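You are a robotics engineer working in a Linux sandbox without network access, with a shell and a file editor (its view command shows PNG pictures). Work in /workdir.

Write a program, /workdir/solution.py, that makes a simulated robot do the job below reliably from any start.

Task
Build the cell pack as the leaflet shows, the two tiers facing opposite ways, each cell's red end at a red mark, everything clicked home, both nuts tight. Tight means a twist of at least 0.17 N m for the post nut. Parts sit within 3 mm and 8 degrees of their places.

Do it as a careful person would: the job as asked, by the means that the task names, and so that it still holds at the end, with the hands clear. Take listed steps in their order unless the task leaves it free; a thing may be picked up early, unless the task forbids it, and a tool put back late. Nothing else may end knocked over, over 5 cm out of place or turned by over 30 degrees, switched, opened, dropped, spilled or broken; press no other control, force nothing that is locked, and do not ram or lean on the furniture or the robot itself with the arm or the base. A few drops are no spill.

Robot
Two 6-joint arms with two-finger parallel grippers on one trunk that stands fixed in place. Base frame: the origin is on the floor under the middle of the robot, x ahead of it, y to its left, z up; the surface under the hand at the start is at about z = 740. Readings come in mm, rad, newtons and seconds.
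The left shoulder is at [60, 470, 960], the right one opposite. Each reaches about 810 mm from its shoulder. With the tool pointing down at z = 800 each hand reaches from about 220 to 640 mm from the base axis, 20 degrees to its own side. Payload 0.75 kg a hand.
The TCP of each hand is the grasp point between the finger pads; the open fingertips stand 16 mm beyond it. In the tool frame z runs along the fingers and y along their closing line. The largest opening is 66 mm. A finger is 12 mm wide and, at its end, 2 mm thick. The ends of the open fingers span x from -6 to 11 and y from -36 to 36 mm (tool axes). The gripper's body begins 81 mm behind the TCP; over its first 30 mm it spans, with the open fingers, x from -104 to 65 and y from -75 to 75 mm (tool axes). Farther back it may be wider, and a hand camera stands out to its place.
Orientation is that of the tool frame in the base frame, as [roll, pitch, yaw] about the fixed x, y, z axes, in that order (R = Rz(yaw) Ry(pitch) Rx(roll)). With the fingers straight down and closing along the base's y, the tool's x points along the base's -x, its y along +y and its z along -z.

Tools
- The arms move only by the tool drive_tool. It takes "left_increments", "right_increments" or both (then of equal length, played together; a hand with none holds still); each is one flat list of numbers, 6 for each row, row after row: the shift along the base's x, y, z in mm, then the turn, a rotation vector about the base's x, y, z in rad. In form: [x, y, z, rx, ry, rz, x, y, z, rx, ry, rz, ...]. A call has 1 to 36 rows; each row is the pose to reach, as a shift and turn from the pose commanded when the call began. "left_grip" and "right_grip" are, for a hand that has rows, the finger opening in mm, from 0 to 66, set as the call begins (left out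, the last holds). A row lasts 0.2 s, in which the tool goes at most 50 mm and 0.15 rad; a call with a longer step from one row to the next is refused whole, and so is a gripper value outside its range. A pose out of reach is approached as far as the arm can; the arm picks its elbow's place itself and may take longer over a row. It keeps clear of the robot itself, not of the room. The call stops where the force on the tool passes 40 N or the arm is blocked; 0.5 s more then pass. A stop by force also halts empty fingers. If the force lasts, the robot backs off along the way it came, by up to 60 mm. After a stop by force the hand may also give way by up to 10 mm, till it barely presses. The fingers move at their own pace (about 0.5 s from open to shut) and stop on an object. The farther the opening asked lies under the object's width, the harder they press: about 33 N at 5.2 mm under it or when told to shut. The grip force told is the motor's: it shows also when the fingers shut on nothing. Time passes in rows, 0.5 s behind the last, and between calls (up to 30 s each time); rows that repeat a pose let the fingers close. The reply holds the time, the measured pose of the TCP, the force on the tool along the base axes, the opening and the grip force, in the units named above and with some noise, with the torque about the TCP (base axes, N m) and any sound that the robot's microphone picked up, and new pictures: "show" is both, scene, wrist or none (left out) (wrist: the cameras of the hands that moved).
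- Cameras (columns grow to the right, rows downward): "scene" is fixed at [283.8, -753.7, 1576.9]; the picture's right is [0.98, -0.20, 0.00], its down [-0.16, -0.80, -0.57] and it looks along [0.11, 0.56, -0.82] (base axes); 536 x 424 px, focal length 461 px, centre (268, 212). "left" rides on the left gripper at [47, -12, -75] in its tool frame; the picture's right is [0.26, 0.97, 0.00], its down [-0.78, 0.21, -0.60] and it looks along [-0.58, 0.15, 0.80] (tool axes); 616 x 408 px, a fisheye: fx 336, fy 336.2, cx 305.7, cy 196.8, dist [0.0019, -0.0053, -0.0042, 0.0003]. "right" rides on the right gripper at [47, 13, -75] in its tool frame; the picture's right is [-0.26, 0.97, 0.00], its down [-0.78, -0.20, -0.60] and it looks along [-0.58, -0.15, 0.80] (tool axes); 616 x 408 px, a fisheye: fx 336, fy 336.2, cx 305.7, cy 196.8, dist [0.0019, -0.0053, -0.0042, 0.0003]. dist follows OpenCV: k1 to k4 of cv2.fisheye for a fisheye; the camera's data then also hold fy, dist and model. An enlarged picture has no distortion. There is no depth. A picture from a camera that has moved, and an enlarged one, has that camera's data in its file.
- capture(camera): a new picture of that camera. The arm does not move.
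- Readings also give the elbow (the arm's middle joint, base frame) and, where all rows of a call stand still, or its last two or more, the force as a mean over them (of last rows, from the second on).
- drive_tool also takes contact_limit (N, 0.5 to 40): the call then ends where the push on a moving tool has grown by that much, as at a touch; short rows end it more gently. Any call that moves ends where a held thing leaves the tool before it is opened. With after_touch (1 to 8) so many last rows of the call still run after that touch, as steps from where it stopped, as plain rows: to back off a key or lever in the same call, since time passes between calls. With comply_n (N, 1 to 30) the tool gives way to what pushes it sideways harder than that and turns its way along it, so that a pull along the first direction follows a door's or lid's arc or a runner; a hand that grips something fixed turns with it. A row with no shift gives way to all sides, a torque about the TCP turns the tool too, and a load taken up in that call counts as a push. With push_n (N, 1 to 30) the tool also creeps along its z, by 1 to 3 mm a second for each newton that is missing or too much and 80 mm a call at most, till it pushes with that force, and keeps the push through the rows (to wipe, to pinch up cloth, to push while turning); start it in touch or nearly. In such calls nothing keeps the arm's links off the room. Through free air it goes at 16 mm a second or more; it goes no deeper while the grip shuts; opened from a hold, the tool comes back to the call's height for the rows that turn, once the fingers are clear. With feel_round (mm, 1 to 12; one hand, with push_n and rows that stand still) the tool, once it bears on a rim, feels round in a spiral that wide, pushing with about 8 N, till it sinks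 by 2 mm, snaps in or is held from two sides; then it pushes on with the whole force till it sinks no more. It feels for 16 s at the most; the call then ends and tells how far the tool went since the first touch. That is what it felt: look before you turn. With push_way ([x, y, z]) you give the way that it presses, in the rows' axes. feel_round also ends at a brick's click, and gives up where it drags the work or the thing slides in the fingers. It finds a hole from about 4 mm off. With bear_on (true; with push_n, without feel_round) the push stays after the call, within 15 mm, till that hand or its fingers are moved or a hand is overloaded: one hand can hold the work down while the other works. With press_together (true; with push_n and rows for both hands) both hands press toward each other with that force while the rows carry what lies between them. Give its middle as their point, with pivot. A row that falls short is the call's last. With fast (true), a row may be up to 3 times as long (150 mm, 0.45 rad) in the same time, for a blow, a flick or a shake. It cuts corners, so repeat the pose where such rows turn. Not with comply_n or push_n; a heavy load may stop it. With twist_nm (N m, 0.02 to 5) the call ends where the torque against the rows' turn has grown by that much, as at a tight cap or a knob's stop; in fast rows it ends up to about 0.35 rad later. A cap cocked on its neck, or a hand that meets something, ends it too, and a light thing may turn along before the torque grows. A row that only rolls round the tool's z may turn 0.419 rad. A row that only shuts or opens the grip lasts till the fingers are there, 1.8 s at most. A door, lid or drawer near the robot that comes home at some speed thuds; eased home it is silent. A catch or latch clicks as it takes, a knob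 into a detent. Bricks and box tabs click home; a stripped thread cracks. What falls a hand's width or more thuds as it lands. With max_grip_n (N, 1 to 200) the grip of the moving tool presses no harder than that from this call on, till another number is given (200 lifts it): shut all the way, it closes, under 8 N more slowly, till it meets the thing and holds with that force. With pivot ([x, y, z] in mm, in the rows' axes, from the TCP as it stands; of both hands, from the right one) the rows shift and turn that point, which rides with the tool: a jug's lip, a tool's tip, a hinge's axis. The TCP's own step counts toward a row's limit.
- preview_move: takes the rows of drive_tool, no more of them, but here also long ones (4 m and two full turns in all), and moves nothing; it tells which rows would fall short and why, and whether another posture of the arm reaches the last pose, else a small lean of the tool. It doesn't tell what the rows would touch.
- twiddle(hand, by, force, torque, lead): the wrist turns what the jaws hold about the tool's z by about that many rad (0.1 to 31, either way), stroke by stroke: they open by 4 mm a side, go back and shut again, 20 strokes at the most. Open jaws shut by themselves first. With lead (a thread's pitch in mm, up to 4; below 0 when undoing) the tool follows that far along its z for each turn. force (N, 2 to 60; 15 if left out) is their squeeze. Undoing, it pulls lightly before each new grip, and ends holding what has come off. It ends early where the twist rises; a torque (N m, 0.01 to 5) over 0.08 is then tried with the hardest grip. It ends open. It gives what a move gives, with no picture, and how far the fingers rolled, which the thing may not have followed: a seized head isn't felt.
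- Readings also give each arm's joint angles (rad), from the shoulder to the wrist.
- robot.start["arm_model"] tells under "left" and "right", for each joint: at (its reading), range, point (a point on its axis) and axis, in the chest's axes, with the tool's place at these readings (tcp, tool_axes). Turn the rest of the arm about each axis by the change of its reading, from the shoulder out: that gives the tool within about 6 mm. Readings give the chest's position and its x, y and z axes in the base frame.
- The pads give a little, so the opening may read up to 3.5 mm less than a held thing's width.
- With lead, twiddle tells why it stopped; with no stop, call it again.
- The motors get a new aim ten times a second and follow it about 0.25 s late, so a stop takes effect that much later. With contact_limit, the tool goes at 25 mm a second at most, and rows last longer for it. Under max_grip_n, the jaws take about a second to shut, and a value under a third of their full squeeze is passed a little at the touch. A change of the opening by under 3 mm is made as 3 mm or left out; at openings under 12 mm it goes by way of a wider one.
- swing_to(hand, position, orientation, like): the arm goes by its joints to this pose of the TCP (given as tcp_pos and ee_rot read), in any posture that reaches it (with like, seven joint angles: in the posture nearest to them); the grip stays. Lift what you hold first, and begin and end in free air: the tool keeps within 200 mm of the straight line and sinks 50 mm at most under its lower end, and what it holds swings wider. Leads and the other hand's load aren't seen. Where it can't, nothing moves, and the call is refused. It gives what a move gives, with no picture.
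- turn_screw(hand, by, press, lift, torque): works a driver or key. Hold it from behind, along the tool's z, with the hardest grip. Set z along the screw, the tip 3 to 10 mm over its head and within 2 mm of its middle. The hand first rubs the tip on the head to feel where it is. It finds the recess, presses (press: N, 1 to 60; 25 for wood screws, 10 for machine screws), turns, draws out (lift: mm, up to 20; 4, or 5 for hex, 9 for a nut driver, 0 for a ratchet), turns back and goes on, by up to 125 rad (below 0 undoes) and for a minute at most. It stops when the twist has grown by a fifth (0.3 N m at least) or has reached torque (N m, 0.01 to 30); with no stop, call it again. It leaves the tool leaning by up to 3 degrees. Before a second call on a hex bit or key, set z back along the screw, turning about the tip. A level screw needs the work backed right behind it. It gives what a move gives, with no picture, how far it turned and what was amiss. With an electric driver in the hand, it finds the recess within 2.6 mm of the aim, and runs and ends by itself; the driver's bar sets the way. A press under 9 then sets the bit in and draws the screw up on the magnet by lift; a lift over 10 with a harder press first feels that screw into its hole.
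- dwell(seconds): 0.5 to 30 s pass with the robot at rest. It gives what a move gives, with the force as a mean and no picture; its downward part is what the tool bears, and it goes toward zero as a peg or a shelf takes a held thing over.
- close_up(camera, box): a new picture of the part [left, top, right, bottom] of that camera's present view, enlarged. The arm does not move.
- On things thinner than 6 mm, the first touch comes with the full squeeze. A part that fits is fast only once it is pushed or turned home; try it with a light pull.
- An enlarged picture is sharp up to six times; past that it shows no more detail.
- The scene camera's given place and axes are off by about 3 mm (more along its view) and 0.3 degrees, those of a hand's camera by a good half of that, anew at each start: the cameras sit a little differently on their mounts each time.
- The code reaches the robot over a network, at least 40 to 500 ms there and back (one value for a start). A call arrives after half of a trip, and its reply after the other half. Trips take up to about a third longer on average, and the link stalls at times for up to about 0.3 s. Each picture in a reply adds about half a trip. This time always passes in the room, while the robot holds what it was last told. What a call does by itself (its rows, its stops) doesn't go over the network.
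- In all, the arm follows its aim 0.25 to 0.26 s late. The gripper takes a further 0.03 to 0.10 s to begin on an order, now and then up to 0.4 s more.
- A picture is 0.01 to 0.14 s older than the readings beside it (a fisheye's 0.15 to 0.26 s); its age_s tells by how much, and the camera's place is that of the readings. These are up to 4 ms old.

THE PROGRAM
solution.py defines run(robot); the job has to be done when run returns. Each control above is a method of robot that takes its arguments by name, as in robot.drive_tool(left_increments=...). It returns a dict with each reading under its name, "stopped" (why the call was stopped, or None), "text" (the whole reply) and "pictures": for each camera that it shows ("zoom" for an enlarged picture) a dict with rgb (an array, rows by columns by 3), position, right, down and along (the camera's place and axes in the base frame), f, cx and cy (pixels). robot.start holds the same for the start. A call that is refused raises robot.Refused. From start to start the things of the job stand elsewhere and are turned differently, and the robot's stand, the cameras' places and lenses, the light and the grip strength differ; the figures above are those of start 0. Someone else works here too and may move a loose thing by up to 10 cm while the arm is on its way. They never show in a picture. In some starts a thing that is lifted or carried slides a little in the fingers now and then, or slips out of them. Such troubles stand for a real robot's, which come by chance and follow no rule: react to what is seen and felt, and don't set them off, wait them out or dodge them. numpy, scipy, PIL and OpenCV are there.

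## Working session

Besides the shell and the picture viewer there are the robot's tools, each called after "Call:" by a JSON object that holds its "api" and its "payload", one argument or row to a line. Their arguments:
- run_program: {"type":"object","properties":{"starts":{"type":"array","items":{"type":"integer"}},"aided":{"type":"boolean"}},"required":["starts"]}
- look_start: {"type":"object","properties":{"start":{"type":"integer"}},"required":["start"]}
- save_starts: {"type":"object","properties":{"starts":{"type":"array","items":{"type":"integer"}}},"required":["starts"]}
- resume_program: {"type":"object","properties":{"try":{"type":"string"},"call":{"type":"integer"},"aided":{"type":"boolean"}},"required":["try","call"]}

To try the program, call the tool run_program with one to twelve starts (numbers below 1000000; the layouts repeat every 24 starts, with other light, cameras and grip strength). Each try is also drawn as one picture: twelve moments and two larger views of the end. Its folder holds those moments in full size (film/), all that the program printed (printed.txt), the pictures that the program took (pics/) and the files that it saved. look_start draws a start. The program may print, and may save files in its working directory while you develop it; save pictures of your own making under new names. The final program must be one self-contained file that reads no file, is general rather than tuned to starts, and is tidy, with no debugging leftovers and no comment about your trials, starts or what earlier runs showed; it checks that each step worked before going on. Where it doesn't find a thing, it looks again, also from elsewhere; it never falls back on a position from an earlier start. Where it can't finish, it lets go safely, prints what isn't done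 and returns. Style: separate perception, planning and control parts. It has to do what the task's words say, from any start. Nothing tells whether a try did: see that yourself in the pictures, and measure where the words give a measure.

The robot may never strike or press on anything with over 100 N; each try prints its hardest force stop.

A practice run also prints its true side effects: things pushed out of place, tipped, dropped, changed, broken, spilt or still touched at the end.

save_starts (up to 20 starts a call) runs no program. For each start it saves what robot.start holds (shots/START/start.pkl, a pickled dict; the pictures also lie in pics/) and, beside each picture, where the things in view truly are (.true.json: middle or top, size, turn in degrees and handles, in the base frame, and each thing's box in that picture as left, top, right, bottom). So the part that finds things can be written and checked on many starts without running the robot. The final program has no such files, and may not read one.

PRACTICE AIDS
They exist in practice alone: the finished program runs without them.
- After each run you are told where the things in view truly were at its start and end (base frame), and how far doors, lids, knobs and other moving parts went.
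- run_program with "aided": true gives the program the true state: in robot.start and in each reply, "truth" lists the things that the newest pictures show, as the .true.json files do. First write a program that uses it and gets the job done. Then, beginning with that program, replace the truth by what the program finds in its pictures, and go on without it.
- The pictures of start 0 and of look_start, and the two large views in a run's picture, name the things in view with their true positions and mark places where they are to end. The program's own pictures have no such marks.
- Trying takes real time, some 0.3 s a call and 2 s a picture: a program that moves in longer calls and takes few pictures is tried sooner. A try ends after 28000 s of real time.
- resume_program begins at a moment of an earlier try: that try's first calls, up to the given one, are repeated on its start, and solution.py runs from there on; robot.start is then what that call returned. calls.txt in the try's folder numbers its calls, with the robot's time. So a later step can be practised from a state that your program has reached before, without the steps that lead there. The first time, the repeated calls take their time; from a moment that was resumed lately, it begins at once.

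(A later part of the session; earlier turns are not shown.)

```bash
cd /workdir; cat src/e_world.py src/g_plan.py
```

```text
# =====================================================================================
# What is known of the room
# =====================================================================================

class Thing:
    """A part and its pose. It has a `seat` once it is in the pack, and a `landmark` while it serves the calibration.

    `evidence` is how well it has been seen, `failures` how often the work on it has gone wrong, and `eluded` whether a grip missed it.
    """

    def __init__(self, kind, place):
        self.kind, self.place = kind, place
        self.landmark, self.seat, self.held, self.clicked = None, None, False, False
        self.evidence, self.failures, self.eluded = 0.0, 0, False

    @property
    def loose(self):
        return not (self.seat or self.held)

    @property
    def shallowness(self):
        """By how much a grip on it may fall short of its depth: the more, the more often it could not be had."""
        return 1.0 + np.clip(self.failures - 1, 0, 3)

    @property
    def middle(self):
        return apply(self.place, self.kind.shape[0].middle)


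class Relief:
    """The heights of the room's surfaces on a grid of 1 mm."""

    CORNER, SIZE = np.array([140, -800]), np.array([630, 1600])
    # For the fingertips, the shanks and the hand's body: the least room beside and under them, and what is ample.
    TIGHT, AMPLE, TRAVEL = ((1, 0.2), (3, 1), (11, 4)), ((4, 0.2), (7, 5), (20, 12)), ((14, 14), (16, 14), (24, 14))

    def __init__(self, bodies):
        self.layers = {0: np.zeros(self.SIZE, np.float32)}
        for solids, place in bodies:
            for solid in solids:
                self.add(solid, place)

    def add(self, solid, place):
        outline = apply(place, solid.points)[:, :2] - self.CORNER
        low, high = (np.clip(v, 0, self.SIZE).astype(int) for v in (np.ceil(outline.min(0)), outline.max(0) + 1))
        xs, ys = (np.arange(low[k], high[k], dtype=np.float32) + self.CORNER[k] - np.float32(place[k, 3]) for k in (0, 1))
        top, bottom = np.float32(np.inf), np.float32(-np.inf)
        for (a, b, c), d in zip(solid.planes[:, :3] @ place[:3, :3].T, solid.planes[:, 3]):
            level = np.add.outer(np.float32(a) * xs + np.float32(d), np.float32(b) * ys) / np.float32(-c if abs(c) > 1e-5 else -1e-5)
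            top, bottom = (top, np.maximum(bottom, level)) if c < -1e-5 else (np.minimum(top, level), bottom)
        window = self.layers[0][low[0]:high[0], low[1]:high[1]]
        np.maximum(window, np.where(top >= bottom, top + np.float32(place[2, 3]), 0), out=window)

    def height(self, points, radius=0):
        """The highest surface within a radius of each point, or with a radius below 0 the lowest."""
        if radius not in self.layers:
            spread = cv2.dilate if radius > 0 else cv2.erode
            self.layers[radius] = spread(self.layers[0], np.ones((2 * abs(radius) + 1,) * 2, np.uint8))
        rows, columns = (np.clip(points[..., k] - (self.CORNER[k] - 0.5), 0, self.SIZE[k] - 1).astype(np.intp) for k in (0, 1))
        return self.layers[radius][rows, columns]

    def room(self, tools, clouds, margins):
        """For each pose of the tool, by how much the clouds of points on it could sink before one lacks its margins."""
        least = np.full(len(tools), np.inf)
        for cloud, (beside, under) in zip(clouds, margins):
            for k in range(0, len(tools), 200):
                some = tools[k:k + 200].astype(np.float32)
                points = cloud.astype(np.float32) @ some[:, :3, :3].transpose(0, 2, 1) + some[:, None, :3, 3]
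                least[k:k + 200] = np.minimum(least[k:k + 200], (points[..., 2] - self.height(points, beside)).min(1) - under)
        return least


class World:
    def __init__(self):
        self.things, self.tops = [], (None, None)
        self.unseen = [([box((150, 770), (-800, 800), (TABLE_Z, 822), GROUND)], np.eye(4))]

    def add(self, kind, place):
        self.things.append(Thing(kind, place))
        return self.things[-1]

    def all(self, kind):
        return [thing for thing in self.things if thing.kind is kind]

    def the(self, kind):
        return next(iter(self.all(kind)), None)

    def loose(self, kind):
        return [thing for thing in self.all(kind) if thing.loose]

    def complete(self):
        return all(len(self.all(kind)) >= count for kind, count in STOCK.items())

    def pack(self):
        """The base and all that has been put into it, from the bottom up."""
        return [self.the(BASE)] + sorted((thing for thing in self.things if thing.seat), key=lambda thing: LEAFLET.index(thing.seat))

    def pack_shape(self):
        return BASE.shape + [solid for thing in self.pack()[1:] if thing.kind is not COVER for solid in thing.seat.shape]

    def seated_in(self, seat):
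        return next((thing for thing in self.things if thing.seat is seat), None)

    def used_up(self, kind):
        return all(self.seated_in(seat) for seat in LEAFLET if seat.kind is kind)

    def seat_fallen(self):
        """Count a loose part that has fallen into an empty seat as put there, unless it has been found astray before."""
        for seat in LEAFLET:
            home = self.the(BASE).place @ seat.home
            for thing, twin in product(self.loose(seat.kind), seat.kind.twins):
                off = apply(thing.place @ twin, seat.guides) - apply(home, seat.guides)
                inside = np.abs(off[:, :2]).max() < 3 and -4 < off[:, 2].min() and off[:, 2].max() < seat.entry - seat.bite
                if inside and thing.place[2, 2] > 0.8 and not thing.failures and not self.seated_in(seat):
                    thing.seat, thing.place = seat, home

    def on_pack(self, thing):
        x, y, _ = apply(inv(self.the(BASE).place), thing.middle)
        return abs(x) < PLATE_SPAN[0][1] + 8 and abs(y) < PLATE_SPAN[1][1] + 8

    def platforms(self):
        """The relief of the large parts, on which small ones may lie."""
        bodies = [(thing.kind.shape, thing.place) for thing in self.things if thing.seat or (thing.kind in LARGE and not thing.held)]
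        key = [place.round(1).tobytes() for _, place in bodies]
        if key != self.tops[0]:
            self.tops = key, Relief(bodies)
        return self.tops[1]

    def move_pack(self, place):
        for thing in self.pack():
            thing.place = place @ thing.seat.home if thing.seat else place

    def bodies(self, without=()):
        return [(thing.kind.shape, thing.place) for thing in self.things if thing not in without]

    def relief(self, without=(), reserved=()):
        return Relief(self.bodies(without) + self.unseen + list(reserved) + [(STAND_SHAPE, np.eye(4))]
                      + [(SURROUNDINGS, mat.place) for mat in self.all(MAT)])


# =====================================================================================
# Planning
# =====================================================================================

HOVER = 35.0
ROW_SHIFT, ROW_TURN = 40.0, 0.135


def leaning(yaw, tilt=0.0, towards=0.0):
    """The tool's orientation: turned about the vertical, then tilted to point towards a heading."""
    return rot(np.array([np.sin(towards), -np.cos(towards), 0]) * tilt) @ rot(EZ * yaw) @ DOWN


ORIENTATIONS = np.array([leaning(yaw * DEG, tilt * DEG, towards * DEG) for yaw in range(0, 360, 15)
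                         for tilt in range(0, 51, 10) for towards in range(0, 360 if tilt else 1, 30)])


def plan_view(arm, relief, target, wish, distance):
    """Joint angles that bring a point well into the camera's picture, with the tool turned about as wished."""
    camera, off_axis = arm.given_mount[:3, 3], 24 * DEG
    sight = unit(np.array([-np.sin(off_axis), -camera[1] / 150, np.cos(off_axis)]))
    unlike = np.arccos(np.clip((np.einsum('nij,ij->n', ORIENTATIONS, wish) - 1) / 2, -1, 1)) \
        + 2 * np.arccos(np.clip(ORIENTATIONS[:, :, 2] @ wish[:, 2], -1, 1))
    for far in distance * np.array([1, 1.25, 1.6, 2]):
        tools = poses(target - ORIENTATIONS @ (camera + far * sight), ORIENTATIONS)
        reached = np.flatnonzero(arm.slack(arm.joints(tools, 1, 0)) > 0.08)
        best = reached[np.argsort(unlike[reached])[:150]]
        free = best[relief.room(tools[best], hand_cloud(WIDEST, WIDEST), Relief.TRAVEL) > 10]
        if len(free):
            return arm.joints(tools[free[0]])
    return None


def plan_transit(arm, relief, start, goal, gaps, load=None):
    """Joint angles from start to goal, raised on the way so that the hand and its load (points on the tool) pass over everything."""
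    plain = np.linspace(start, goal, 41)
    tools = arm.true_pose(plain)
    clouds = list(hand_cloud(*gaps))
    if load is not None:
        clouds[0] = np.vstack([clouds[0], load])
    lack = np.maximum(-relief.room(tools, clouds, Relief.TRAVEL), 0)
    run = np.linalg.norm(np.diff(tools[:, :3, 3], axis=0), axis=1) + 100 * np.abs(np.diff(plain[:, 3:], axis=0)).max(1)
    run = np.r_[0, np.cumsum(run)]
    tools[:, 2, 3] += (lack - 0.5 * np.abs(run - run[:, None])).max(1)
    raised = np.clip(plain + wrap(arm.joints(tools) - plain), JOINT_LOW, JOINT_HIGH)
    return np.vstack([start, raised, goal])


def row_efforts(arm, path):
    """How many rows each step of a path of joint angles needs at the greatest speed."""
    tools = arm.read_pose(path)
    steps = np.array([between(a, b) for a, b in zip(tools, tools[1:])])
    return np.maximum(np.linalg.norm(steps[:, :3], axis=1) / ROW_SHIFT, np.linalg.norm(steps[:, 3:], axis=1) / ROW_TURN)


def paced(arm, path, pace=1.0):
    """A path cut into rows, at a share of the greatest speed, starting and ending gently."""
    effort = np.r_[0, np.cumsum(row_efforts(arm, path) + 1e-6)]
    counts = np.arange(1, int(effort[-1] / pace / 0.93) + 4)
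    speeds = np.minimum(1, np.minimum(0.4 * counts, 0.3 * counts[::-1] - 0.15))
    return np.stack([np.interp(np.cumsum(speeds) / speeds.sum() * effort[-1], effort, joint) for joint in path.T], 1)


LEANS = np.arange(-45, 46, 7.5) * DEG
GOOD_ENOUGH = 3.0
# The point before the pack round which parts are set down on their way.
FRONT = np.array([370, 0, MAT_Z])


def raised(places, height):
    return shift(z=height) @ places


@lru_cache(maxsize=None)
def grasps_of(kind):
    """The ways to hold a part: the tool's poses in its frame, the widths between the fingers, and how poor each hold is."""
    grasps = []
    for grip in kind.grips:
        for flip, lean, spot, depth in product((0, np.pi), LEANS, grip.spots, grip.depths):
            turn, tip = rot(EY * lean) @ rot(EZ * flip) @ DOWN, np.array([spot, 0, 5 * abs(np.sin(lean)) - depth])
            grasps.append((grip.frame @ pose(tip - turn @ [grip.centre, 0, TIP[2]], turn), grip.width,
                           0.02 * abs(spot) + 0.15 * (grip.depths[0] - depth)))
    return [np.array(column) for column in zip(*grasps)]


def reach_costs(arm, tools, rise, lean=0.0):
    """How awkward each pose of the tool is for the arm and its camera; inf where the arm can't come down to it."""
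    tilt = np.arccos(np.clip(-tools[:, 2, 2], -1, 1))
    costs, some = np.full(len(tools), np.inf), np.flatnonzero(tilt < 68 * DEG)
    low, high = arm.joints(tools[some], 1, lean), arm.joints(raised(tools[some], rise), 1, 2 * lean)
    slack = np.minimum(arm.slack(low), arm.slack(high)) - (np.abs(low - high).max(1) > 1)
    grazing = np.arccos(np.clip(tools[some, 2, :3] @ unit(arm.given_mount[:3, 3] - TIP), -1, 1))
    costs[some] = np.where(slack > 0.03, tilt[some] ** 2 + 2 * ramp(slack, 0.35, 0) ** 2 + ramp(grazing, 45 * DEG, 90 * DEG), np.inf)
    return costs


class Stances:
    """For each grasp of a part at a pose, with one arm: its cost, the best twin of that pose, the fingers' opening and the lift needed.

    The fingers open by one of `spreads` (mm, cost) beyond the part's width; the part may stay up to `give` above the pose.
    """

    PICKING, PUTTING = ((12, 0.0), (6, 0.8), (3.5, 2.5)), ((3.5, 0.0),)

    def __init__(self, arm, relief, kind, place, spreads, give=0.0, rise=HOVER, wanted=True):
        grasps, widths, _ = grasps_of(kind)
        twins = place @ kind.twins
        twin, grasp = np.nonzero(np.broadcast_to(wanted, (len(twins), len(grasps))))
        tools = twins[twin] @ grasps[grasp]
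        reach = reach_costs(arm, tools, rise, 2 * DEG * (kind is NUT and spreads is self.PUTTING)) + 3 * tools[:, 2, 1] ** 2
        table = np.full((len(spreads), len(twins), len(grasps), 2), np.inf)
        for width, (k, (spread, penalty)) in product(set(widths), enumerate(spreads)):
            some = np.flatnonzero(np.isfinite(reach) & (widths[grasp] == width))
            clouds = hand_cloud(width, width + spread)
            lift = np.maximum(-relief.room(tools[some], clouds, Relief.TIGHT), 0)
            some, lift = some[lift <= give], lift[lift <= give]
            cramped = np.clip(-relief.room(tools[some], clouds, Relief.AMPLE) - lift, 0, 10)
            table[k, twin[some], grasp[some]] = np.stack([reach[some] + penalty + 0.15 * cramped + 0.15 * lift, lift], 1)
        spread, twin = np.divmod(table[..., 0].reshape(-1, len(grasps)).argmin(0), len(twins))
        self.arm, self.kind, self.twins, self.openings = arm, kind, kind.twins[twin], widths + np.array(spreads)[spread, 0]
        self.costs, self.lifts = table[spread, twin, np.arange(len(grasps))].T
        self.place = place


class Transfer:
    """The best way for one arm to take a part from one stance to another."""

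    def __init__(self, pick, put):
        grasps, widths, flaws = grasps_of(pick.kind)
        costs = pick.costs + put.costs + flaws
        k = costs.argmin()
        self.arm, self.cost, self.number, self.grasp, self.width = pick.arm, costs[k], k, grasps[k], widths[k]
        self.pick_twin, self.opening, self.goal, self.put_twin = pick.twins[k], pick.openings[k], put.place, put.twins[k]
        self.pick, self.seat = pick, None


def cheapest(plans):
    return min((plan for plan in plans if plan is not None and np.isfinite(plan.cost)), key=lambda plan: plan.cost, default=None)


def pick_stances(arms, relief, thing):
    return [Stances(arm, relief, thing.kind, thing.place, Stances.PICKING, thing.shallowness) for arm in arms]


def seat_stances(arms, relief, seat, pack):
    """The stances in a seat. The more upright the hand, the surer its aim: a nut it has to hold from straight above, the cover nearly so."""
    tilts = np.arccos(np.clip(-grasps_of(seat.kind)[0][:, 2, 2], -1, 1))
    wanted = tilts < {NUT: 2, COVER: 46}.get(seat.kind, 180) * DEG
    stances = [Stances(arm, relief, seat.kind, pack @ seat.home, Stances.PUTTING, seat.give + 1.0, seat.entry + 25, wanted) for arm in arms]
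    least = min(tilts[np.isfinite(stance.costs)].min(initial=np.pi) for stance in stances)
    needless = (tilts > max(least, 15 * DEG) + DEG) & (seat.kind is COVER)
    for stance in stances:
        stance.costs = np.where(needless, np.inf, stance.costs + (seat.kind is not CELL) * tilts ** 2)
    return stances


def free_places(relief, kind, rests, near, count):
    """Poses in which a part can rest on level ground with room round it, at a number of spots near a point."""
    spots = corners(np.arange(282, 583, 12), np.arange(-600, 601, 12), [0])
    spots[:, 2] = relief.height(spots)
    spots = spots[np.isin(spots[:, 2].round(), (MAT_Z, TABLE_Z))]
    spots, places = spots[np.argsort(np.linalg.norm(spots[:, :2] - near[:2], axis=1))], []
    for rest in rests:
        turned = poses(np.zeros(3), turns(2, np.arange(0, 1 if kind is NUT and abs(rest[2, 2]) > 0.9 else 360, 30) * DEG))
        feet = thinned(apply(rest, kind.skin) * [1, 1, 0], 10) @ turned[:, :3, :3].transpose(0, 2, 1)
        fits = np.stack([(relief.height(spots[:, None] + foot, 18).max(1) < spots[:, 2] + 0.5)
                         & (relief.height(spots[:, None] + 0.6 * foot, -8).min(1) > spots[:, 2] - 0.5) for foot in feet], 1)
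        for _ in range(count):
            left = np.flatnonzero(fits.any(1))
            if len(left):
                k = left[fits[left[:8]].sum(1).argmax()]
                places += list(shift(*spots[k]) @ turned[fits[k]] @ rest)
                fits[np.linalg.norm(spots - spots[k], axis=1) < 55] = False
    return places


def transfer_to(picks, relief, place):
    return cheapest(Transfer(pick, Stances(pick.arm, relief, pick.kind, place, Stances.PICKING[:1], 1.0, wanted=np.isfinite(pick.costs)))
                    for pick in picks if np.isfinite(pick.costs).any())


def plan_stopover(picks, puts, relief, kind, direct):
    """The first of two transfers that take a part to its seat by way of a free place; unless `direct`, one that stands it up more."""
    plans, askew = [], 10 * np.arccos(np.clip(-grasps_of(kind)[0][:, 2, 2], -1, 1))
    rests = [rest for rest in kind.rests if kind is not NUT or rest[2, 2] > (0.9 if direct else -0.5)]
    for place in free_places(relief, kind, rests, FRONT, 7 if direct else 3):
        first = transfer_to(picks, relief, place)
        if first:
            onward = [(put.arm, put.costs if direct else askew) for put in puts]
            first.cost += min((Stances(arm, relief, kind, place, Stances.PICKING[:1], 1.0, wanted=np.isfinite(costs)).costs + costs).min()
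                              for arm, costs in onward)
            plans.append(first)
    return cheapest(plans)


def plan_removal(picks, relief, thing, rests, near):
    """A transfer of a part to a free place near a point, where it lies in one of some of its rests."""
    plans = []
    for place in free_places(relief, thing.kind, rests, near, 5):
        plan = transfer_to(picks, relief, place)
        if plan:
            step = between(thing.place @ plan.pick_twin, place @ plan.put_twin)
            plan.cost += np.linalg.norm(step[:3]) / 300 + 0.3 * np.linalg.norm(step[3:])
            plans.append(plan)
    return cheapest(plans)


def swept_by_base(start, goal, margin):
    """The room that the base takes on its way to a goal, with a margin there."""
    plate = corners(*PLATE_SPAN, (-40, 40))
    return Solid(np.vstack([apply(start, plate - 3 * np.sign(plate)), apply(goal, plate + margin * np.sign(plate) * [1, 1, 0])]), GROUND)


def plan_workplace(arms, world):
    """Where to slide the base so that each post is well within reach of an upright hand, and what is in the way of that."""
    base, mat, deck = (world.the(kind) for kind in (BASE, MAT, DECK))
    fixed = np.vstack([apply(mat.place, skin(MAT.shape[2:], 4.0)), apply(deck.place @ shift(y=8), DECK.skin)])
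    movable = [(thing, apply(thing.place, thing.kind.skin)) for thing in world.things if thing not in (base, mat, deck)]
    choices = []
    for x, y in product(np.arange(430, 531, 2.5), range(-72, 73, 6)):
        goal = flat(x, y, MAT_Z, heading(mat.place[:, 0]))
        tools = [pose(apply(goal, (0, arm.sign * POST_Y, POST_TOP + 15)), DOWN) for arm in arms]
        slack = min(arm.joints(tool, 1, 0)[2] - JOINT_LOW[2] for arm, tool in zip(arms, tools))
        spare = swept_by_base(base.place, goal, 0).distance(fixed).min() if slack > -0.2 else 0
        if spare > 0:
            narrow, wide = swept_by_base(base.place, goal, 10), swept_by_base(base.place, goal, 20)
            in_way = [thing for thing, points in movable if (narrow if thing.kind is HOLDER else wide).distance(points).min() < 2]
            choices.append((len(in_way) + 40 * max(0.45 - slack, 0) ** 2 + 0.5 * ramp(spare, 5, 0) + abs(y) / 50, goal, in_way))
    return min(choices, key=lambda choice: choice[0])[1:] if choices else (None, [])


def over_nut(nut, yaw):
    """The tool's pose for turning a nut on its post."""
    return flat(*nut.place[:3, 3], yaw) @ pose((-1.2, 0, 5.5 + TIP[2]), rot(EX * np.pi))


def fingertip_poses(spot, yaws):
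    """The tool's poses that have the fingertips' lowest corner at a spot, closing along its y turned by one of some yaws."""
    tools = []
    for yaw, lean in product(yaws, LEANS):
        turn = rot(EZ * yaw) @ rot(EY * lean) @ DOWN
        corner = TIP + 5 * EX * np.sign(-turn[2, 0]) * (abs(lean) > 0.01)
        tools.append(spot @ pose(-turn @ corner, turn))
    return np.array(tools)


def plan_push(arm, relief, top, gap, yaws, now):
    """The tool's pose in which the fingertips best press on the spot `top`."""
    tools = fingertip_poses(top, yaws)
    costs = np.array([2 * (1 + tool[2, 2]) + 0.1 * np.linalg.norm(between(now, tool)[3:]) for tool in tools])
    free = relief.room(raised(tools, 1), hand_cloud(gap, gap)[1:], Relief.TIGHT[1:]) >= 0
    costs += np.where(free, reach_costs(arm, tools, 25), np.inf)
    return tools[costs.argmin()] if np.isfinite(costs.min()) else None


def clearing_shifts(arms, relief, thing):
    """Level shifts over free ground that give the fingers more room round a cramped or leaning part, the best first."""
    def cost(step):
        spot = thing.middle + step
        place = shift(*spot[:2], relief.height(spot, -5)) @ lying
        stances = [Stances(arm, relief, thing.kind, place, ((22, 0.0), (16, 0.7), (10, 2.0)), 1.0) for arm in arms]
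        return min(stance.costs.min() for stance in stances) + np.linalg.norm(step) / 80

    axis = np.abs(thing.place[2, :3]).argmax()
    up = thing.place[:3, axis] * np.sign(thing.place[2, axis])
    lying = thing.kind.resting(spin(unit(np.cross(up, EZ)) * np.arccos(min(up[2], 1))) @ thing.place)
    lying = shift(*-apply(lying, thing.kind.shape[0].middle)[:2]) @ lying
    points = thing.middle + (apply(thing.place, thing.kind.skin) - thing.middle) * [0.9, 0.9, 1]
    ceiling, shares = np.maximum(points[:, 2] + 2, relief.height(points)), np.linspace(0, 1, 20)[:, None, None]
    steps = [rot(EZ * towards * DEG) @ EX * length for length in (14, 22, 32, 48, 70, 100, 140) for towards in range(0, 360, 15)]
    steps = [step for step in steps if (relief.height(points + shares * step) <= ceiling).all()
             and relief.height(thing.middle + step, -5) > points[:, 2].min() - 2.5]
    costs, worst = np.array([cost(step) for step in steps]), cost(np.zeros(3)) - 0.7 if up[2] > 0.95 else np.inf
    return [steps[k] for k in np.argsort(costs) if costs[k] < worst]


class Shove:
    """How an arm shoves a small part by a `step`: with the fingertips a `gap` apart, from the pose `tool` just behind the part."""

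    ROOM, DEPTH = ((2, 1), (3, 1), (11, 4)), 6.0

    def __init__(self, arm, relief, thing, step, spread):
        way = flat(*thing.middle, heading(step))
        body = apply(inv(way) @ thing.place, skin(thing.kind.shape[:1], 2.0))
        rear = body[body[:, 0] < body[:, 0].min() + 7]
        self.arm, self.step, self.gap = arm, step + 3 * unit(step), float(max(round(spread * np.ptp(body[:, 1])), 3))
        clouds, part = hand_cloud(self.gap, self.gap), Relief([(thing.kind.shape, thing.place)])
        tools = fingertip_poses(way @ shift(rear[:, 0].min(), 0, rear[:, 2].max() - self.DEPTH), (0, np.pi))
        for _ in range(15):
            tools[part.room(tools, clouds, self.ROOM) < 0, :3, 3] -= 2 * unit(step)
        costs = reach_costs(arm, tools, HOVER) + reach_costs(arm, shift(*self.step) @ tools, HOVER)
        for share in np.linspace(0, 1, 12):
            costs[relief.room(shift(*share * self.step) @ tools, clouds, self.ROOM) < 0] = np.inf
        self.cost, self.tool = costs.min(), tools[costs.argmin()]


def plan_shove(arms, relief, thing):
    """The shove that best frees a cramped or leaning part; None if none is of use."""
    plans = (cheapest(Shove(arm, relief, thing, step, spread) for arm in arms)
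             for spread, step in product((0.3, 0), clearing_shifts(arms, relief, thing)))
    return next(filter(None, plans), None)
```

```bash
cd /workdir; cat dev/hooks.py dev/x6.py; grep -n "plug" runs/050_start78/log.txt | head -60
```

```text
import pickle,time,traceback,sys
np.set_printoptions(precision=2,suppress=True,linewidth=200)
OUT=open('log.txt','w',buffering=1);PICS=[];DEV={'calls':0,'t':0}
def log(*a): print('%5.0f c%d'%(DEV['t'],DEV['calls']),*[('%.2f'%x if isinstance(x,(float,np.floating)) else x) for x in a],file=OUT)
def hook(owner,name):
    def deco(f):
        old=getattr(owner,name);setattr(owner,name,lambda *a,**k:f(old,*a,**k))
    return deco
def six(a,b): return between(a,b)*[1,1,1,57.3,57.3,57.3]
@hook(Link,'call')
def _(old,self,tool,**k):
    self.reply['stopped']=None;r=old(self,tool,**k);DEV['calls']+=1;DEV['t']=r['t']
    if r['stopped']: log('STOPPED',tool,r['stopped'][:110])
    return r
@hook(Hand,'picture')
def _(old,self):
    c=DEV['calls'];p=keep(old,self)
    if DEV['calls']>c+1: log('  unsteady',DEV['calls']-c)
    return p
@hook(Hand,'close_up')
def _(old,*a): return keep(old,*a)
def keep(old,self,*a,**k):
    p=old(self,*a,**k);p.number=DEV['calls']
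    d={k:v for k,v in p.__dict__.items() if k not in('screens','_channels','arm','rgb')};d.update(png=cv2.imencode('.png',p.rgb)[1],side=self.side,errors=self.arm.errors.copy(),given=self.arm.given_mount.copy())
    if 'W' in DEV: d['world']=[(t.kind.name,t.place.copy(),t.seat and t.seat.name) for t in DEV['W'].world.things]
    PICS.append(d);return p
@hook(Finder,'sight')
def _(old,self,picture,thing,*a,**k):
    b=thing.place;r=old(self,picture,thing,*a,**k);f=DEV.get('fit')
    log('sight',picture.arm.side[0],thing.kind.name,'FAIL' if r is None else '%.2f %d innov %s'%(f.share,f.count,six(b,f.place)));return r
@hook(Finder,'fit_level')
def _(old,*a,**k): DEV['fit']=old(*a,**k);return DEV['fit']
def dump(w):
    pickle.dump(dict(trace=TRACE,pics=PICS,arms={s:(h.arm.errors,h.arm.given_mount) for s,h in w.hands.items()},world=[(t.kind.name,t.place,t.seat and t.seat.name) for t in w.world.things]),open('dev.pkl','wb'))

import base64,zlib
KINDS={k.name:k for k in (MAT,BASE,HOLDER,DECK,CELL,NUT,YELLOW_FUSE,GREEN_FUSE,PLUG,COVER)}
SEATS={s.name:s for s in LEAFLET}
def desc(t): return '%s(%.0f %.0f %.0f y%.0f e%.0f)'%(t.kind.name[:4],*t.middle,heading(t.place[:,0 if t.kind in(CELL,NUT,BASE,HOLDER,DECK,MAT) else 1])/DEG,t.evidence)
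CKS={}
def checkpoint(job,name):
    w=job.worker;T=w.world.things
    d=dict(calls=DEV['calls'],reply={k:np.array(v).tolist() for k,v in w.link.reply.items() if k not in('pictures','truth','arm_model','text')},parked=[h.side for h in w.parked],
      things=[(t.kind.name,{**t.__dict__,'kind':None,'seat':t.seat and t.seat.name,'landmark':None}) for t in T],
      hands={s:dict({k:v for k,v in h.__dict__.items() if k not in('link','arm','lens','held','plan','lost')},held=h.held and T.index(h.held),arm=(h.arm.given_mount,h.arm.errors),lens={**h.lens.__dict__,'rgb':None}) for s,h in w.hands.items()})
    CKS[name]=d;pickle.dump(CKS,open('ck.pkl','wb'));log('== checkpoint',name)
def restore(robot):
    d=pickle.loads(base64.b64decode(RESUME));w=Worker.__new__(Worker);w.link=Link(robot);w.link.reply={**d['reply'],**w.link.reply};w.world=World();w.world.unseen=[];w.hands={}
    for n,t in d['things']: x=w.world.add(KINDS[n],None);x.__dict__.update(t,kind=KINDS[n],seat=t['seat'] and SEATS[t['seat']])
    for s,v in d['hands'].items():
        h=w.hands[s]=Hand.__new__(Hand);h.__dict__.update(v,plan=None,lost=[],link=w.link,arm=Arm(s,v['arm'][0]),lens=Picture.__new__(Picture),held=v['held'] and w.world.things[v['held']]);h.arm.errors=v['arm'][1];h.lens.__dict__.update(v['lens'])
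    w.arms=[h.arm for h in w.hands.values()];w.finder=Finder(w.world,w.arms);w.parked={w.hands[s] for s in d['parked']};DEV['calls']=d['calls']
    j=Job.__new__(Job);j.worker,j.world,j.arms=w,w.world,[h.arm for h in w.hands.values()];w.sweeps=0;return j
def tilt(t): return np.arccos(np.clip(-t[2,2],-1,1))/DEG
@hook(Link,'call')
def _(old,self,tool,**k):
    r=old(self,tool,**k);x=[l for l in r.get('text','').split('\n') if l and not l.startswith(('t:','left','right','chest','stops so','stopped in'))]
    if x and tool!='close_up' and 'show' not in k: log('  text',x)
    return r
@hook(Worker,'approach')
def _(old,self,thing,plan):
    b=thing.place;log('approach',plan.arm.side[0],desc(thing),'cost',plan.cost,'tilts %.0f %.0f'%(tilt(b@plan.pick_twin@plan.grasp),tilt(plan.goal@plan.put_twin@plan.grasp)),'w',plan.width,plan.opening,'to',plan.seat.name if plan.seat else plan.goal[:3,3])
    r=old(self,thing,plan);log('  seen',six(b,thing.place),'ok' if r is not None else 'REPLAN');return r
@hook(Worker,'grasp')
def _(old,self,hand,thing,plan,tool):
    try: old(self,hand,thing,plan,tool)
    finally: log('  grasp miss',six(tool,hand.tool),'gap',hand.gap,hand.read('grip_force'))
@hook(Finder,'fit_held')
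def _(old,self,p,thing,*a):
    f=old(self,p,thing,*a);R=np.kron(np.eye(2),p.tool[:3,:3].T);log('  held',f.share,f.count,R@six(thing.place,f.place));return f
@hook(Finder,'track_pack')
def _(old,self,p,*a):
    b=self.world.the(BASE).place;r=old(self,p,*a);n=self.world.the(BASE).place;log('  pack',r,six(b,n),n[:3,3]);return r
@hook(Hand,'align')
def _(old,self,goal,pts,*a):
    c=DEV['calls'];b=self.miss(self.on_arc(goal,pts),pts)[0];r=old(self,goal,pts,*a);log('  align %.2f -> %.2f in %d, above %.1f'%(b,r,DEV['calls']-c,self.miss(goal,pts)[1]));return r
@hook(Hand,'sink')
def _(old,self,depth,pts):
    b=self.tool;r=old(self,depth,pts);log('  sink',depth,apply(self.tool,pts).mean(0)-apply(b,pts).mean(0),'F',self.read('force'));return r
@hook(Hand,'press')
def _(old,self,goal,pt,forces):
    b=self.tool;c=DEV['calls'];old(self,goal,pt,forces);log('  press',forces[min(DEV['calls']-c-2,len(forces)-1)],apply(self.tool,pt)-apply(goal,pt),'from',apply(b,pt)-apply(goal,pt),'tilt%.0f'%tilt(goal),TRACE[-2][4][:3].round())
@hook(Worker,'release')
def _(old,self,hand,*a):
    t=hand.held;old(self,hand,*a);log('  released',desc(t),'in pack',six(np.eye(4),inv(self.world.the(BASE).place)@t.place),'gap',hand.gap)
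def truth(w,*names):
    T=w.link.reply.get('truth',[]);b=[t for t in T if t['name']=='pack base']
    return ['%s %s y%s t%s z%s'%(t['name'][-6:],t['centre'][:2],t['yaw'],t['tilt'],t['foot_top_z']) for t in T if 'cell' not in t['name'][-6:] and (not b or np.linalg.norm(np.subtract(t['centre'],b[0]['centre']))<115)]
@hook(Finder,'open_side')
def _(old,*a): r=old(*a);log('  open side',r);return r
@hook(Finder,'measure')
def _(old,self,p,t): f=old(self,p,t);log('  measure',t.kind.name,f.share,f.count,six(t.place,f.place));return f
def weigh(hand):
    q0=hand.q;band=STICKING+LOADED_FRICTION*hand.arm.loads(q0);b=q0+DROOP*hand.arm.loads(q0);out=[]
    for s in (1,-1,1,-1):
        amp=(band+0.03)*s*np.array([1,-1,1,1,1,1])
        hand.command(list(np.linspace(hand.aim,b+amp,8)[1:])+[b+amp]*2);q=hand.q
        out.append(hand.aim-q-DROOP*hand.arm.loads(q))
    out=np.array(out);pt=apply(hand.load,hand.held.kind.shape[0].middle) if hand.held else TIP
    log('  weigh',hand.held and hand.held.kind.name,'mid',out.mean(0)*1000,'half',(out[::2].mean(0)-out[1::2].mean(0))*500,'per N',hand.arm.rates(q0,[pt])[0,:,2]/STIFFNESS)
    hand.follow([q0])
TRACE=[]
@hook(Hand,'command')
def _(old,self,*a,**k):
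    r=old(self,*a,**k);TRACE.append((DEV['calls'],self.side,self.aim.copy(),self.q,np.r_[self.read('force'),self.read('wrist_torque')],self.held and self.held.kind.name,np.array(a[0])));return r
@hook(Finder,'fit_seated')
def _(old,self,p,t,*a): f,at=old(self,p,t,*a);log('  seated',t.kind.name,f.share,f.count,six(np.eye(4),at));return f,at
@hook(Worker,'enter')
def _(old,self,hand,seat,offset,feeling):
    r=old(self,hand,seat,offset,feeling);log('  enter',seat.name,offset,r[:,2],'aside %.1f'%np.linalg.norm(r[:,:2],axis=1).max(),'' if seat.admits(r) else '!!');return r
@hook(Worker,'shove')
def _(old,self,t): d=desc(t);r=old(self,t);log('!! shoved',d,r,*[desc(x) for x in self.world.loose(t.kind)][-2:]);return r
_plan_shove=plan_shove
def plan_shove(*a):
    p=_plan_shove(*a)
    if p: log('!! shove',p.arm.side[0],p.step,'gap',p.gap,'tilt%.0f'%tilt(p.tool),apply(p.tool,TIP))
    return p
@hook(Worker,'tighten')
def _(old,*a): r=old(*a);log('  twist',r,'idle',a[-1]);return r
@hook(Failed,'__init__')
def _(old,self,m): old(self,m);log('FAILED',m)
for _n in ('clarify','look_for','relocate'):
    hook(Worker,_n)(lambda old,self,t,n=_n:(log('!!',n,desc(t)),old(self,t))[1])
@hook(Worker,'survey')
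def _(old,self,*a): log('!! survey 0',a[0]);r=old(self,*a);log('  surveyed',len(r),len(self.world.things));return r
@hook(Finder,'search_cover')
def _(old,*a): r=old(*a);log('  covers',['%.2f(%.0f %.0f %.0f)'%(s,*apply(p,COVER.shape[0].middle)) for s,p in r[:4]]);return r
@hook(Hand,'let_go')
def _(old,self): log('  let go',self.held.kind.name,self.gap);return old(self)
@hook(Hand,'feel')
def _(old,self): b=self.tool;old(self);log('  !feel',six(b,self.tool))
SKIP=STOP=None
def run(robot):
    j=restore(robot) if RESUME else Job(robot);w=DEV['W']=j.worker
    steps=[('looked',j.look_around),('near',j.draw_base_near)]+[(s.name,lambda s=s:j.fill(s)) for s in LEAFLET if s.kind is not SKIP]+[('away',j.withdraw)]
    if RESUME: steps=steps[[n for n,f in steps].index(RESUME_AT)+1:]
    try:
        for n,f in steps:
            if not j.persist(f,j.recover,6): j.persist(j.withdraw,j.free_hands,4);raise Failed(n)
            checkpoint(j,n)
            if n==STOP: break
            if n=='looked': log(*[desc(t) for t in w.world.things])
        print('built')
    except Failed as e: print('gave up at',n)
    except Exception: log(traceback.format_exc());print('crash',traceback.format_exc()[-300:])
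    finally: dump(w)
28:  262 c124 fuse(568 -224 760 y-1 e0) base(573 47 759 y-1 e0) uppe(578 317 751 y179 e0) mat(529 47 745 y-1 e0) cell(356 287 749 y89 e29) cell(421 339 759 y-1 e47) cell(386 417 759 y107 e48) cell(501 376 759 y-80 e26) cell(419 263 759 y-0 e41) cell(344 169 749 y74 e60) plug(397 188 755 y39 e21) yell(371 73 754 y22 e48) nut(348 -22 752 y0 e27) cell(411 -163 759 y-1 e48) gree(457 -48 754 y-21 e38) nut(332 25 752 y-0 e22) cell(298 -56 749 y48 e47) cell(336 -164 749 y-99 e40) cell(425 -278 759 y179 e39) cell(409 -316 759 y-1 e30) cell(333 -299 749 y68 e46) cove(467 198 763 y-123 e0)
551: 2420 c1443 approach l plug(397 189 755 y40 e25) cost 2.59 tilts 0 0 w 16.60 28.60 to [330.   54.7 744.9]
552: 2432 c1449   measure plug 0.92 201 [-0.19  0.28  0.16 -2.29 -2.8  -0.6 ]
557: 2458 c1463   let go plug 15.90
558: 2459 c1464   released plug(328 67 745 y180 e36) in pack [-136.8    52.41   -4.96  -69.61   68.51   70.93] gap 28.90
559: 2461 c1466 approach l plug(328 67 745 y180 e36) cost 2.62 tilts 44 45 w 16.60 28.60 to plug
560: 2470 c1471   measure plug 0.93 138 [ 0.31  0.84  0.66 -0.1  -0.51  1.18]
572: 2510 c1501   enter plug 0.00 [1.9  1.77] aside 0.3 
574: 2519 c1506   let go plug 15.70
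575: 2520 c1507   released plug(416 -53 800 y89 e29) in pack [-47.35 -53.92  39.55   0.77   3.55   0.14] gap 28.10
581: 2564 c1535   seated plug 0.24 37 [ 0.04 -0.05  8.39 -0.02  0.02  0.07]
583: 2571 c1540   seated plug 0.24 32 [ 0.39 -0.14 -0.64  0.27  0.32  0.02]
585: 2579 c1545   seated plug 0.27 37 [-0.2  -0.17  0.27  0.22 -0.18  0.07]
586: 2579 c1545 FAILED the plug does not sit in its place
588: 2588 c1551 approach r plug(434 -54 833 y88 e29) cost 0.00 tilts 0 0 w 16.60 28.60 to plug
589: 2598 c1555 !! clarify plug(434 -54 833 y88 e29)
590: 2598 c1555 !! look_for plug(434 -54 833 y88 e29)
592: 2614 c1564 !! shoved plug(399 -30 758 y11 e21) False plug(399 -30 758 y11 e21)
593: 2614 c1564 !! clarify plug(399 -30 758 y11 e21)
594: 2628 c1569   measure plug 0.67 115 [ 0.4  -1.11  1.63 -1.04 -1.21  0.28]
595: 2635 c1573   measure plug 0.70 103 [-0.62 -1.17 -2.01 -5.21 -0.88  0.67]
596: 2635 c1573 !! shoved plug(399 -31 757 y83 e21) False plug(399 -31 757 y83 e21)
597: 2635 c1573 !! clarify plug(399 -31 757 y83 e21)
598: 2654 c1578   measure plug 0.79 146 [ 0.22  1.37  2.77  6.08 -0.58 -1.03]
599: 2654 c1578 !! shoved plug(399 -30 759 y-77 e21) False plug(399 -30 759 y-77 e21)
600: 2654 c1578 !! clarify plug(399 -30 759 y-77 e21)
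601: 2666 c1582   measure plug 0.98 182 [-0.43 -0.26 -0.02 -0.44 -0.11  0.24]
602: 2666 c1582 !! shoved plug(398 -30 759 y-81 e21) False plug(398 -30 759 y-81 e21)
603: 2666 c1582 !! clarify plug(398 -30 759 y-81 e21)
604: 2679 c1586   measure plug 0.81 123 [-0.11 -0.11 -0.66 -1.79  6.67  0.15]
605: 2679 c1586 FAILED no hand can get at the plug
607: 2691 c1592 !! shoved plug(399 -31 759 y31 e24) False plug(399 -31 759 y31 e24)
608: 2691 c1592 !! clarify plug(399 -31 759 y31 e24)
609: 2701 c1596   measure plug 0.79 143 [-0.28  0.99  0.99 -0.86 -2.26  0.66]
610: 2701 c1596 !! shoved plug(399 -30 760 y91 e24) False plug(399 -30 760 y91 e24)
611: 2701 c1596 !! clarify plug(399 -30 760 y91 e24)
612: 2713 c1600   measure plug 0.99 181 [-0.43 -0.4  -0.24  2.34 -0.12 -0.19]
613: 2713 c1600 !! shoved plug(398 -30 759 y-146 e24) False plug(398 -30 759 y-146 e24)
614: 2713 c1600 !! clarify plug(398 -30 759 y-146 e24)
615: 2725 c1604   measure plug 0.69 111 [ 0.84 -0.39  0.19 -0.24  0.64  0.32]
616: 2738 c1609   measure plug 0.84 158 [ 0.24  0.02 -0.47 -2.48  0.19  0.2 ]
617: 2738 c1609 !! shoved plug(399 -30 759 y89 e24) False plug(399 -30 759 y89 e24)
618: 2738 c1609 !! clarify plug(399 -30 759 y89 e24)
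620: 2747 c1614   measure plug 0.82 154 [0.11 0.2  0.05 0.   0.03 0.05]
621: 2747 c1614 !! shoved plug(399 -30 759 y88 e24) False plug(399 -30 759 y88 e24)
622: 2747 c1614 !! clarify plug(399 -30 759 y88 e24)
623: 2758 c1618   measure plug 0.99 180 [-0.34 -0.42  0.62  2.47 -0.12 -0.18]
624: 2758 c1618 FAILED no hand can get at the plug
626: 2765 c1624 !! shoved plug(399 -30 759 y-25 e26) False plug(399 -30 759 y-25 e26)
627: 2765 c1624 !! clarify plug(399 -30 759 y-25 e26)
628: 2778 c1628   measure plug 0.85 128 [-0.39 -0.2  -0.87 -1.63  6.04  0.29]
629: 2778 c1628 !! shoved plug(399 -30 759 y12 e26) False plug(399 -30 759 y12 e26)
630: 2778 c1628 !! clarify plug(399 -30 759 y12 e26)
631: 2794 c1633   measure plug 0.81 147 [ 0.33  0.7   0.9  -0.82 -6.51  0.05]
632: 2794 c1633 !! shoved plug(399 -30 760 y90 e26) False plug(399 -30 760 y90 e26)
633: 2794 c1633 !! clarify plug(399 -30 760 y90 e26)
634: 2805 c1637   measure plug 0.99 178 [-0.49 -0.44 -0.35  2.37 -0.2  -0.17]
635: 2805 c1637 !! shoved plug(398 -30 759 y-149 e26) False plug(398 -30 759 y-149 e26)
636: 2805 c1637 !! clarify plug(398 -30 759 y-149 e26)
637: 2818 c1641   measure plug 0.78 118 [-0.04 -0.26 -0.78 -1.95  6.44  0.24]
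```

```bash
cd /workdir; sed -n 500,592p runs/050_start78/log.txt | cut -c1-230; cat dev/vv.py; ls runs/050_start78 runs/050_start78/film
```

```text
 2227 c1324   measure cover 0.83 135 [-0.01 -0.73 -2.24 -5.98 -2.46  1.61]
 2227 c1324   open side 0.01
 2238 c1329   measure cover 0.66 139 [-0.56 -0.76  2.11 10.23  4.72 -1.09]
 2238 c1329   open side 0.02
 2248 c1334   measure cover 0.99 163 [ 1.08  1.97  0.75 -4.15 -1.51 -0.76]
 2248 c1334   open side 0.00
 2254 c1338   measure cover 0.72 171 [-1.19 -0.46  0.11 -0.22 -0.26  0.28]
 2254 c1338   open side 0.11
 2262 c1343   measure cover 0.87 160 [ 1.29 -0.48 -0.27 -0.32  0.04 -0.01]
 2262 c1343   open side 0.01
 2262 c1343   seen [0. 0. 0. 0. 0. 0.] REPLAN
 2262 c1343 approach l cove(500 197 762 y91 e0) cost 11.26 tilts 38 52 w 40.20 52.20 to [330.   75.9 780. ]
 2270 c1347   measure cover 0.82 158 [-1.55  0.96 -0.59 -0.3   1.81 -0.85]
 2270 c1347   seen [-1.55  0.96 -0.59 -0.3   1.81 -0.85] ok
 2276 c1351   grasp miss [ 0.55  0.33  0.17 -0.05 -0.13 -0.11] gap 39.70 12.40
 2293 c1359   held 0.77 88 [ 0.57 -0.4   0.18  0.12 -0.9  -0.33]
 2297 c1361   sink 11.00 [-1.05  1.49 -4.96] F [1.4, 1.6, 11.2]
 2298 c1362   let go cover 39.70
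 2299 c1363   released cove(328 99 780 y-32 e0) in pack [-137.23   74.51   28.92    0.45 -125.65 -126.92] gap 51.80
 2302 c1365 approach l cove(328 99 780 y-32 e0) cost 1.95 tilts 44 45 w 20.00 32.00 to [330.  60. 740.]
 2316 c1370   measure cover 0.90 117 [-0.49  1.18 -0.23 -0.04 -1.94 -0.21]
 2316 c1370   seen [-0.49  1.18 -0.23 -0.04 -1.94 -0.21] ok
 2328 c1377   grasp miss [-0.01 -0.74  0.11 -0.07  0.16 -0.  ] gap 20.00 12.60
 2341 c1384   held 0.95 49 [-0.21  0.18 -0.38  0.19  0.81  0.2 ]
 2345 c1386   sink 10.48 [-1.04  0.62 -4.35] F [-3.0, 2.6, 10.2]
 2346 c1387   let go cover 20.00
 2347 c1388   released cove(329 61 760 y90 e0) in pack [-136.08   56.73  -10.75    0.25    0.33    1.62] gap 32.10
 2349 c1390 approach r cove(329 61 760 y90 e0) cost 0.44 tilts 15 15 w 20.00 32.00 to cover
 2362 c1396   unsteady 2
 2362 c1397   measure cover 0.98 159 [-0.32 -0.08  0.71 -0.47  0.38  0.36]
 2362 c1397   seen [-0.32 -0.08  0.71 -0.47  0.38  0.36] ok
 2368 c1400   grasp miss [-0.08 -0.7  -1.1   0.03  0.16  0.06] gap 20.00 12.70
 2375 c1406   held 0.88 76 [-0.3  -0.03 -0.16 -0.35 -0.51  0.33]
 2376 c1407   pack True [ 0.11 -0.06 -0.83  0.04 -0.16  0.11] [463.33   0.77 749.42]
 2379 c1410   held 0.79 63 [ 0.2  -0.   -0.09  0.04  0.38 -0.38]
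 2380 c1411   pack True [-0.09  0.19  0.2   0.04  0.01  0.12] [463.25   0.95 749.62]
 2390 c1419   align 1.16 -> 0.64 in 8, above 9.4
 2391 c1420   sink 4.91 [-1.28 -0.22 -5.57] F [-2.8, -2.8, 2.9]
 2396 c1425   align 1.22 -> 1.38 in 5, above 3.3
 2398 c1426   sink 10.33 [-1.6  -1.33 -9.51] F [-2.5, -2.3, 4.1]
 2400 c1429   held 0.62 62 [-0.44 -0.52  0.1   0.68 -0.86  0.39]
 2400 c1429   enter cover 0.00 [2.84 2.15] aside 0.6 
 2400 c1429   let go cover 20.00
 2402 c1430   released cove(463 2 830 y89 e0) in pack [-0.21  0.54 60.1  -0.52  1.03 -0.14] gap 32.10
 2409 c1436   unsteady 2
 2409 c1436   pack True [-0.11  0.13  0.35 -0.17  0.03 -0.39] [463.14   1.09 749.97]
 2411 c1437   align 1.04 -> 1.04 in 0, above 1.5
 2413 c1438   sink 3.48 [-0.07  0.43 -1.71] F [-13.2, -15.1, 1.9]
 2416 c1440   text ['heard: snap']
 2417 c1441   press 11 [-0.58 -0.6   0.96] from [-0.29 -0.34  1.77] tilt15 [-5. -4. 10.]
 2420 c1443 == checkpoint cover
 2420 c1443 approach l plug(397 189 755 y40 e25) cost 2.59 tilts 0 0 w 16.60 28.60 to [330.   54.7 744.9]
 2432 c1449   measure plug 0.92 201 [-0.19  0.28  0.16 -2.29 -2.8  -0.6 ]
 2432 c1449   seen [ 0.13 -1.05  0.2  -3.21 -3.23 -0.65] ok
 2441 c1454   grasp miss [-0.15  0.88 -0.16 -0.14  0.02 -0.09] gap 15.90 33.20
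 2452 c1460   held 0.92 146 [-0.47 -0.1   1.13  1.38  1.35  0.3 ]
 2457 c1462   sink 11.22 [-0.64  1.44 -4.92] F [-6.3, 10.5, 11.1]
 2458 c1463   let go plug 15.90
 2459 c1464   released plug(328 67 745 y180 e36) in pack [-136.8    52.41   -4.96  -69.61   68.51   70.93] gap 28.90
 2461 c1466 approach l plug(328 67 745 y180 e36) cost 2.62 tilts 44 45 w 16.60 28.60 to plug
 2470 c1471   measure plug 0.93 138 [ 0.31  0.84  0.66 -0.1  -0.51  1.18]
 2470 c1471   seen [-0.69  3.28  0.39 -0.06 -0.62  0.85] ok
 2475 c1474   grasp miss [-0.27 -0.5  -0.03  0.1   0.01 -0.02] gap 15.90 33.40
 2486 c1480   held 0.81 52 [-6.72  0.33  5.56  0.19  7.18 -0.06]
 2488 c1481   pack True [ 0.71 -0.79  0.44  0.1  -0.28  0.07] [463.85   0.3  750.41]
 2491 c1484   held 0.83 55 [-1.35 -0.99 -0.06 -0.86 -4.15 -0.29]
 2492 c1485   pack True [-0.07 -0.05 -0.06  0.02  0.21  0.02] [463.78   0.25 750.35]
 2500 c1492   align 2.59 -> 0.34 in 7, above 11.7
 2502 c1493   sink 7.21 [-0.85  1.68 -9.33] F [-6.4, 15.3, 0.9]
 2506 c1497   align 0.43 -> 0.29 in 4, above 4.5
 2508 c1498   sink 11.52 [ -0.75   2.3  -11.73] F [-6.3, 13.8, 3.4]
 2510 c1501   held 0.62 53 [-0.62 -0.64  0.01 -0.46 -2.08 -0.3 ]
 2510 c1501   enter plug 0.00 [1.9  1.77] aside 0.3 
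 2519 c1506   press 21 [-19.86   2.72 -29.02] from [-0.28  0.13  1.84] tilt44 [  2. -10.  13.]
 2519 c1506   let go plug 15.70
 2520 c1507   released plug(416 -53 800 y89 e29) in pack [-47.35 -53.92  39.55   0.77   3.55   0.14] gap 28.10
 2536 c1515   pack True [ 0.43  0.94 -0.87 -0.06 -0.02 -0.09] [464.21   1.18 749.48]
 2542 c1520   align 2.48 -> 0.68 in 4, above 12.8
 2544 c1521   sink 14.79 [ -2.09  -2.49 -15.37] F [-9.5, -9.1, 1.0]
 2556 c1528   press 31 [ -5.06  -5.92 -18.46] from [-1.02 -0.72 -0.58] tilt0 [ 4.  6. 23.]
 2564 c1534   pack True [ 0.98  0.53  0.4   0.1  -0.18 -0.22] [465.2    1.71 749.88]
 2564 c1535   seated plug 0.24 37 [ 0.04 -0.05  8.39 -0.02  0.02  0.07]
 2571 c1539   pack True [-0.72  0.44  0.05 -0.06  0.18  0.44] [464.48   2.15 749.93]
 2571 c1540   seated plug 0.24 32 [ 0.39 -0.14 -0.64  0.27  0.32  0.02]
 2579 c1544   pack True [-0.36 -1.04  0.04 -0.01 -0.26 -0.35] [464.11   1.11 749.97]
 2579 c1545   seated plug 0.27 37 [-0.2  -0.17  0.27  0.22 -0.18  0.07]
 2579 c1545 FAILED the plug does not sit in its place
 2588 c1551   pack True [-0.02  0.19 -0.01  0.06  0.3   0.01] [464.09   1.31 749.96]
 2588 c1551 approach r plug(434 -54 833 y88 e29) cost 0.00 tilts 0 0 w 16.60 28.60 to plug
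 2598 c1555 !! clarify plug(434 -54 833 y88 e29)
 2598 c1555 !! look_for plug(434 -54 833 y88 e29)
 2614 c1564   seen [0. 0. 0. 0. 0. 0.] REPLAN
 2614 c1564 !! shoved plug(399 -30 758 y11 e21) False plug(399 -30 758 y11 e21)
# vv.py RUN:n,n RUN:n ... -> v/a.png : the pictures at or just before these calls
exec(open('/workdir/dev/lib.py').read())
ims=[]
for a in sys.argv[1:]:
    run,ns=a.split(':');A,pics,W=loadrun(run,False)
    for n in ns.split(','):
        raw=n.endswith('r');n=int(n.rstrip('r'));p=[p for p in pics if p.number<=n][-1];nx=[q for q in pics if q.number>p.number]
        im=p.rgb.copy() if raw else draw(p,mkworld([t for t in (nx[0].world if nx else p.world) if not t[2] and t[0] not in('base',)]))
        im=cv2.resize(im,(int(im.shape[1]*340/im.shape[0]),340),interpolation=cv2.INTER_AREA);cv2.putText(im,run[9:]+':%d'%p.number,(4,18),0,.6,(255,0,255),2);ims.append(im)
rows=[[]]
for im in ims:
    if sum(i.shape[1] for i in rows[-1])+im.shape[1]>1400: rows.append([])
    rows[-1].append(im)
rows=[np.hstack(r) for r in rows];w=max(r.shape[1] for r in rows)
cv2.imwrite('/workdir/v/a.png',np.vstack([np.pad(r,((0,0),(0,w-r.shape[1]),(0,0))) for r in rows])[...,::-1])
runs/050_start78:
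calls.txt
ck.pkl
dev.pkl
film
film.png
log.txt
pics
printed.txt
solution.py

runs/050_start78/film:
00_0s.png
01_74s.png
02_124s.png
03_259s.png
04_501s.png
05_768s.png
06_947s.png
07_1308s.png
08_1801s.png
09_2338s.png
10_2595s.png
11_3006s.png
```

```bash
cd /workdir; python3 dev/vv.py 050_start78:1471,1479r,1480,1480r,1484,1501,1501r,1515r,1618; sed -n '/def fit_held/,/^    def [a-z]/p' src/f_find.py
```

```text
    def fit_held(self, picture, thing):
        """Fit the part that is between the fingers: it can only have slid and turned in their plane.

        The clear cover has so many edges that it seems to fit wherever it is tried, so it is tried only where it was.
        """
        others, axes, best = self.neighbours(thing.middle, [thing]), picture.tool[:3, :3], Fit(thing.place)
        for slid, turned in ((0, 0), (4, 0), (8, 0), (2, 0.2), (2, -0.2))[:1 if thing.kind is COVER else None]:
            about = shift(*apply(picture.tool, TIP))
            fit = Fit(shift(z=-slid) @ about @ spin(axes[:, 1] * turned) @ inv(about) @ thing.place)
            for reach in (4, 1.5):
                fit = fit_shape([picture], thing.kind.shape, fit.place, [2, 1, 1, 0.03, 0.1, 0.03], others, reach, 5, axes)
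            best = max(best, fit, key=lambda one: one.share)
            if best.share > thing.kind.convincing + 0.1:
                break
        return best

    def fit_seated(self, picture, thing, above=0.0):
```

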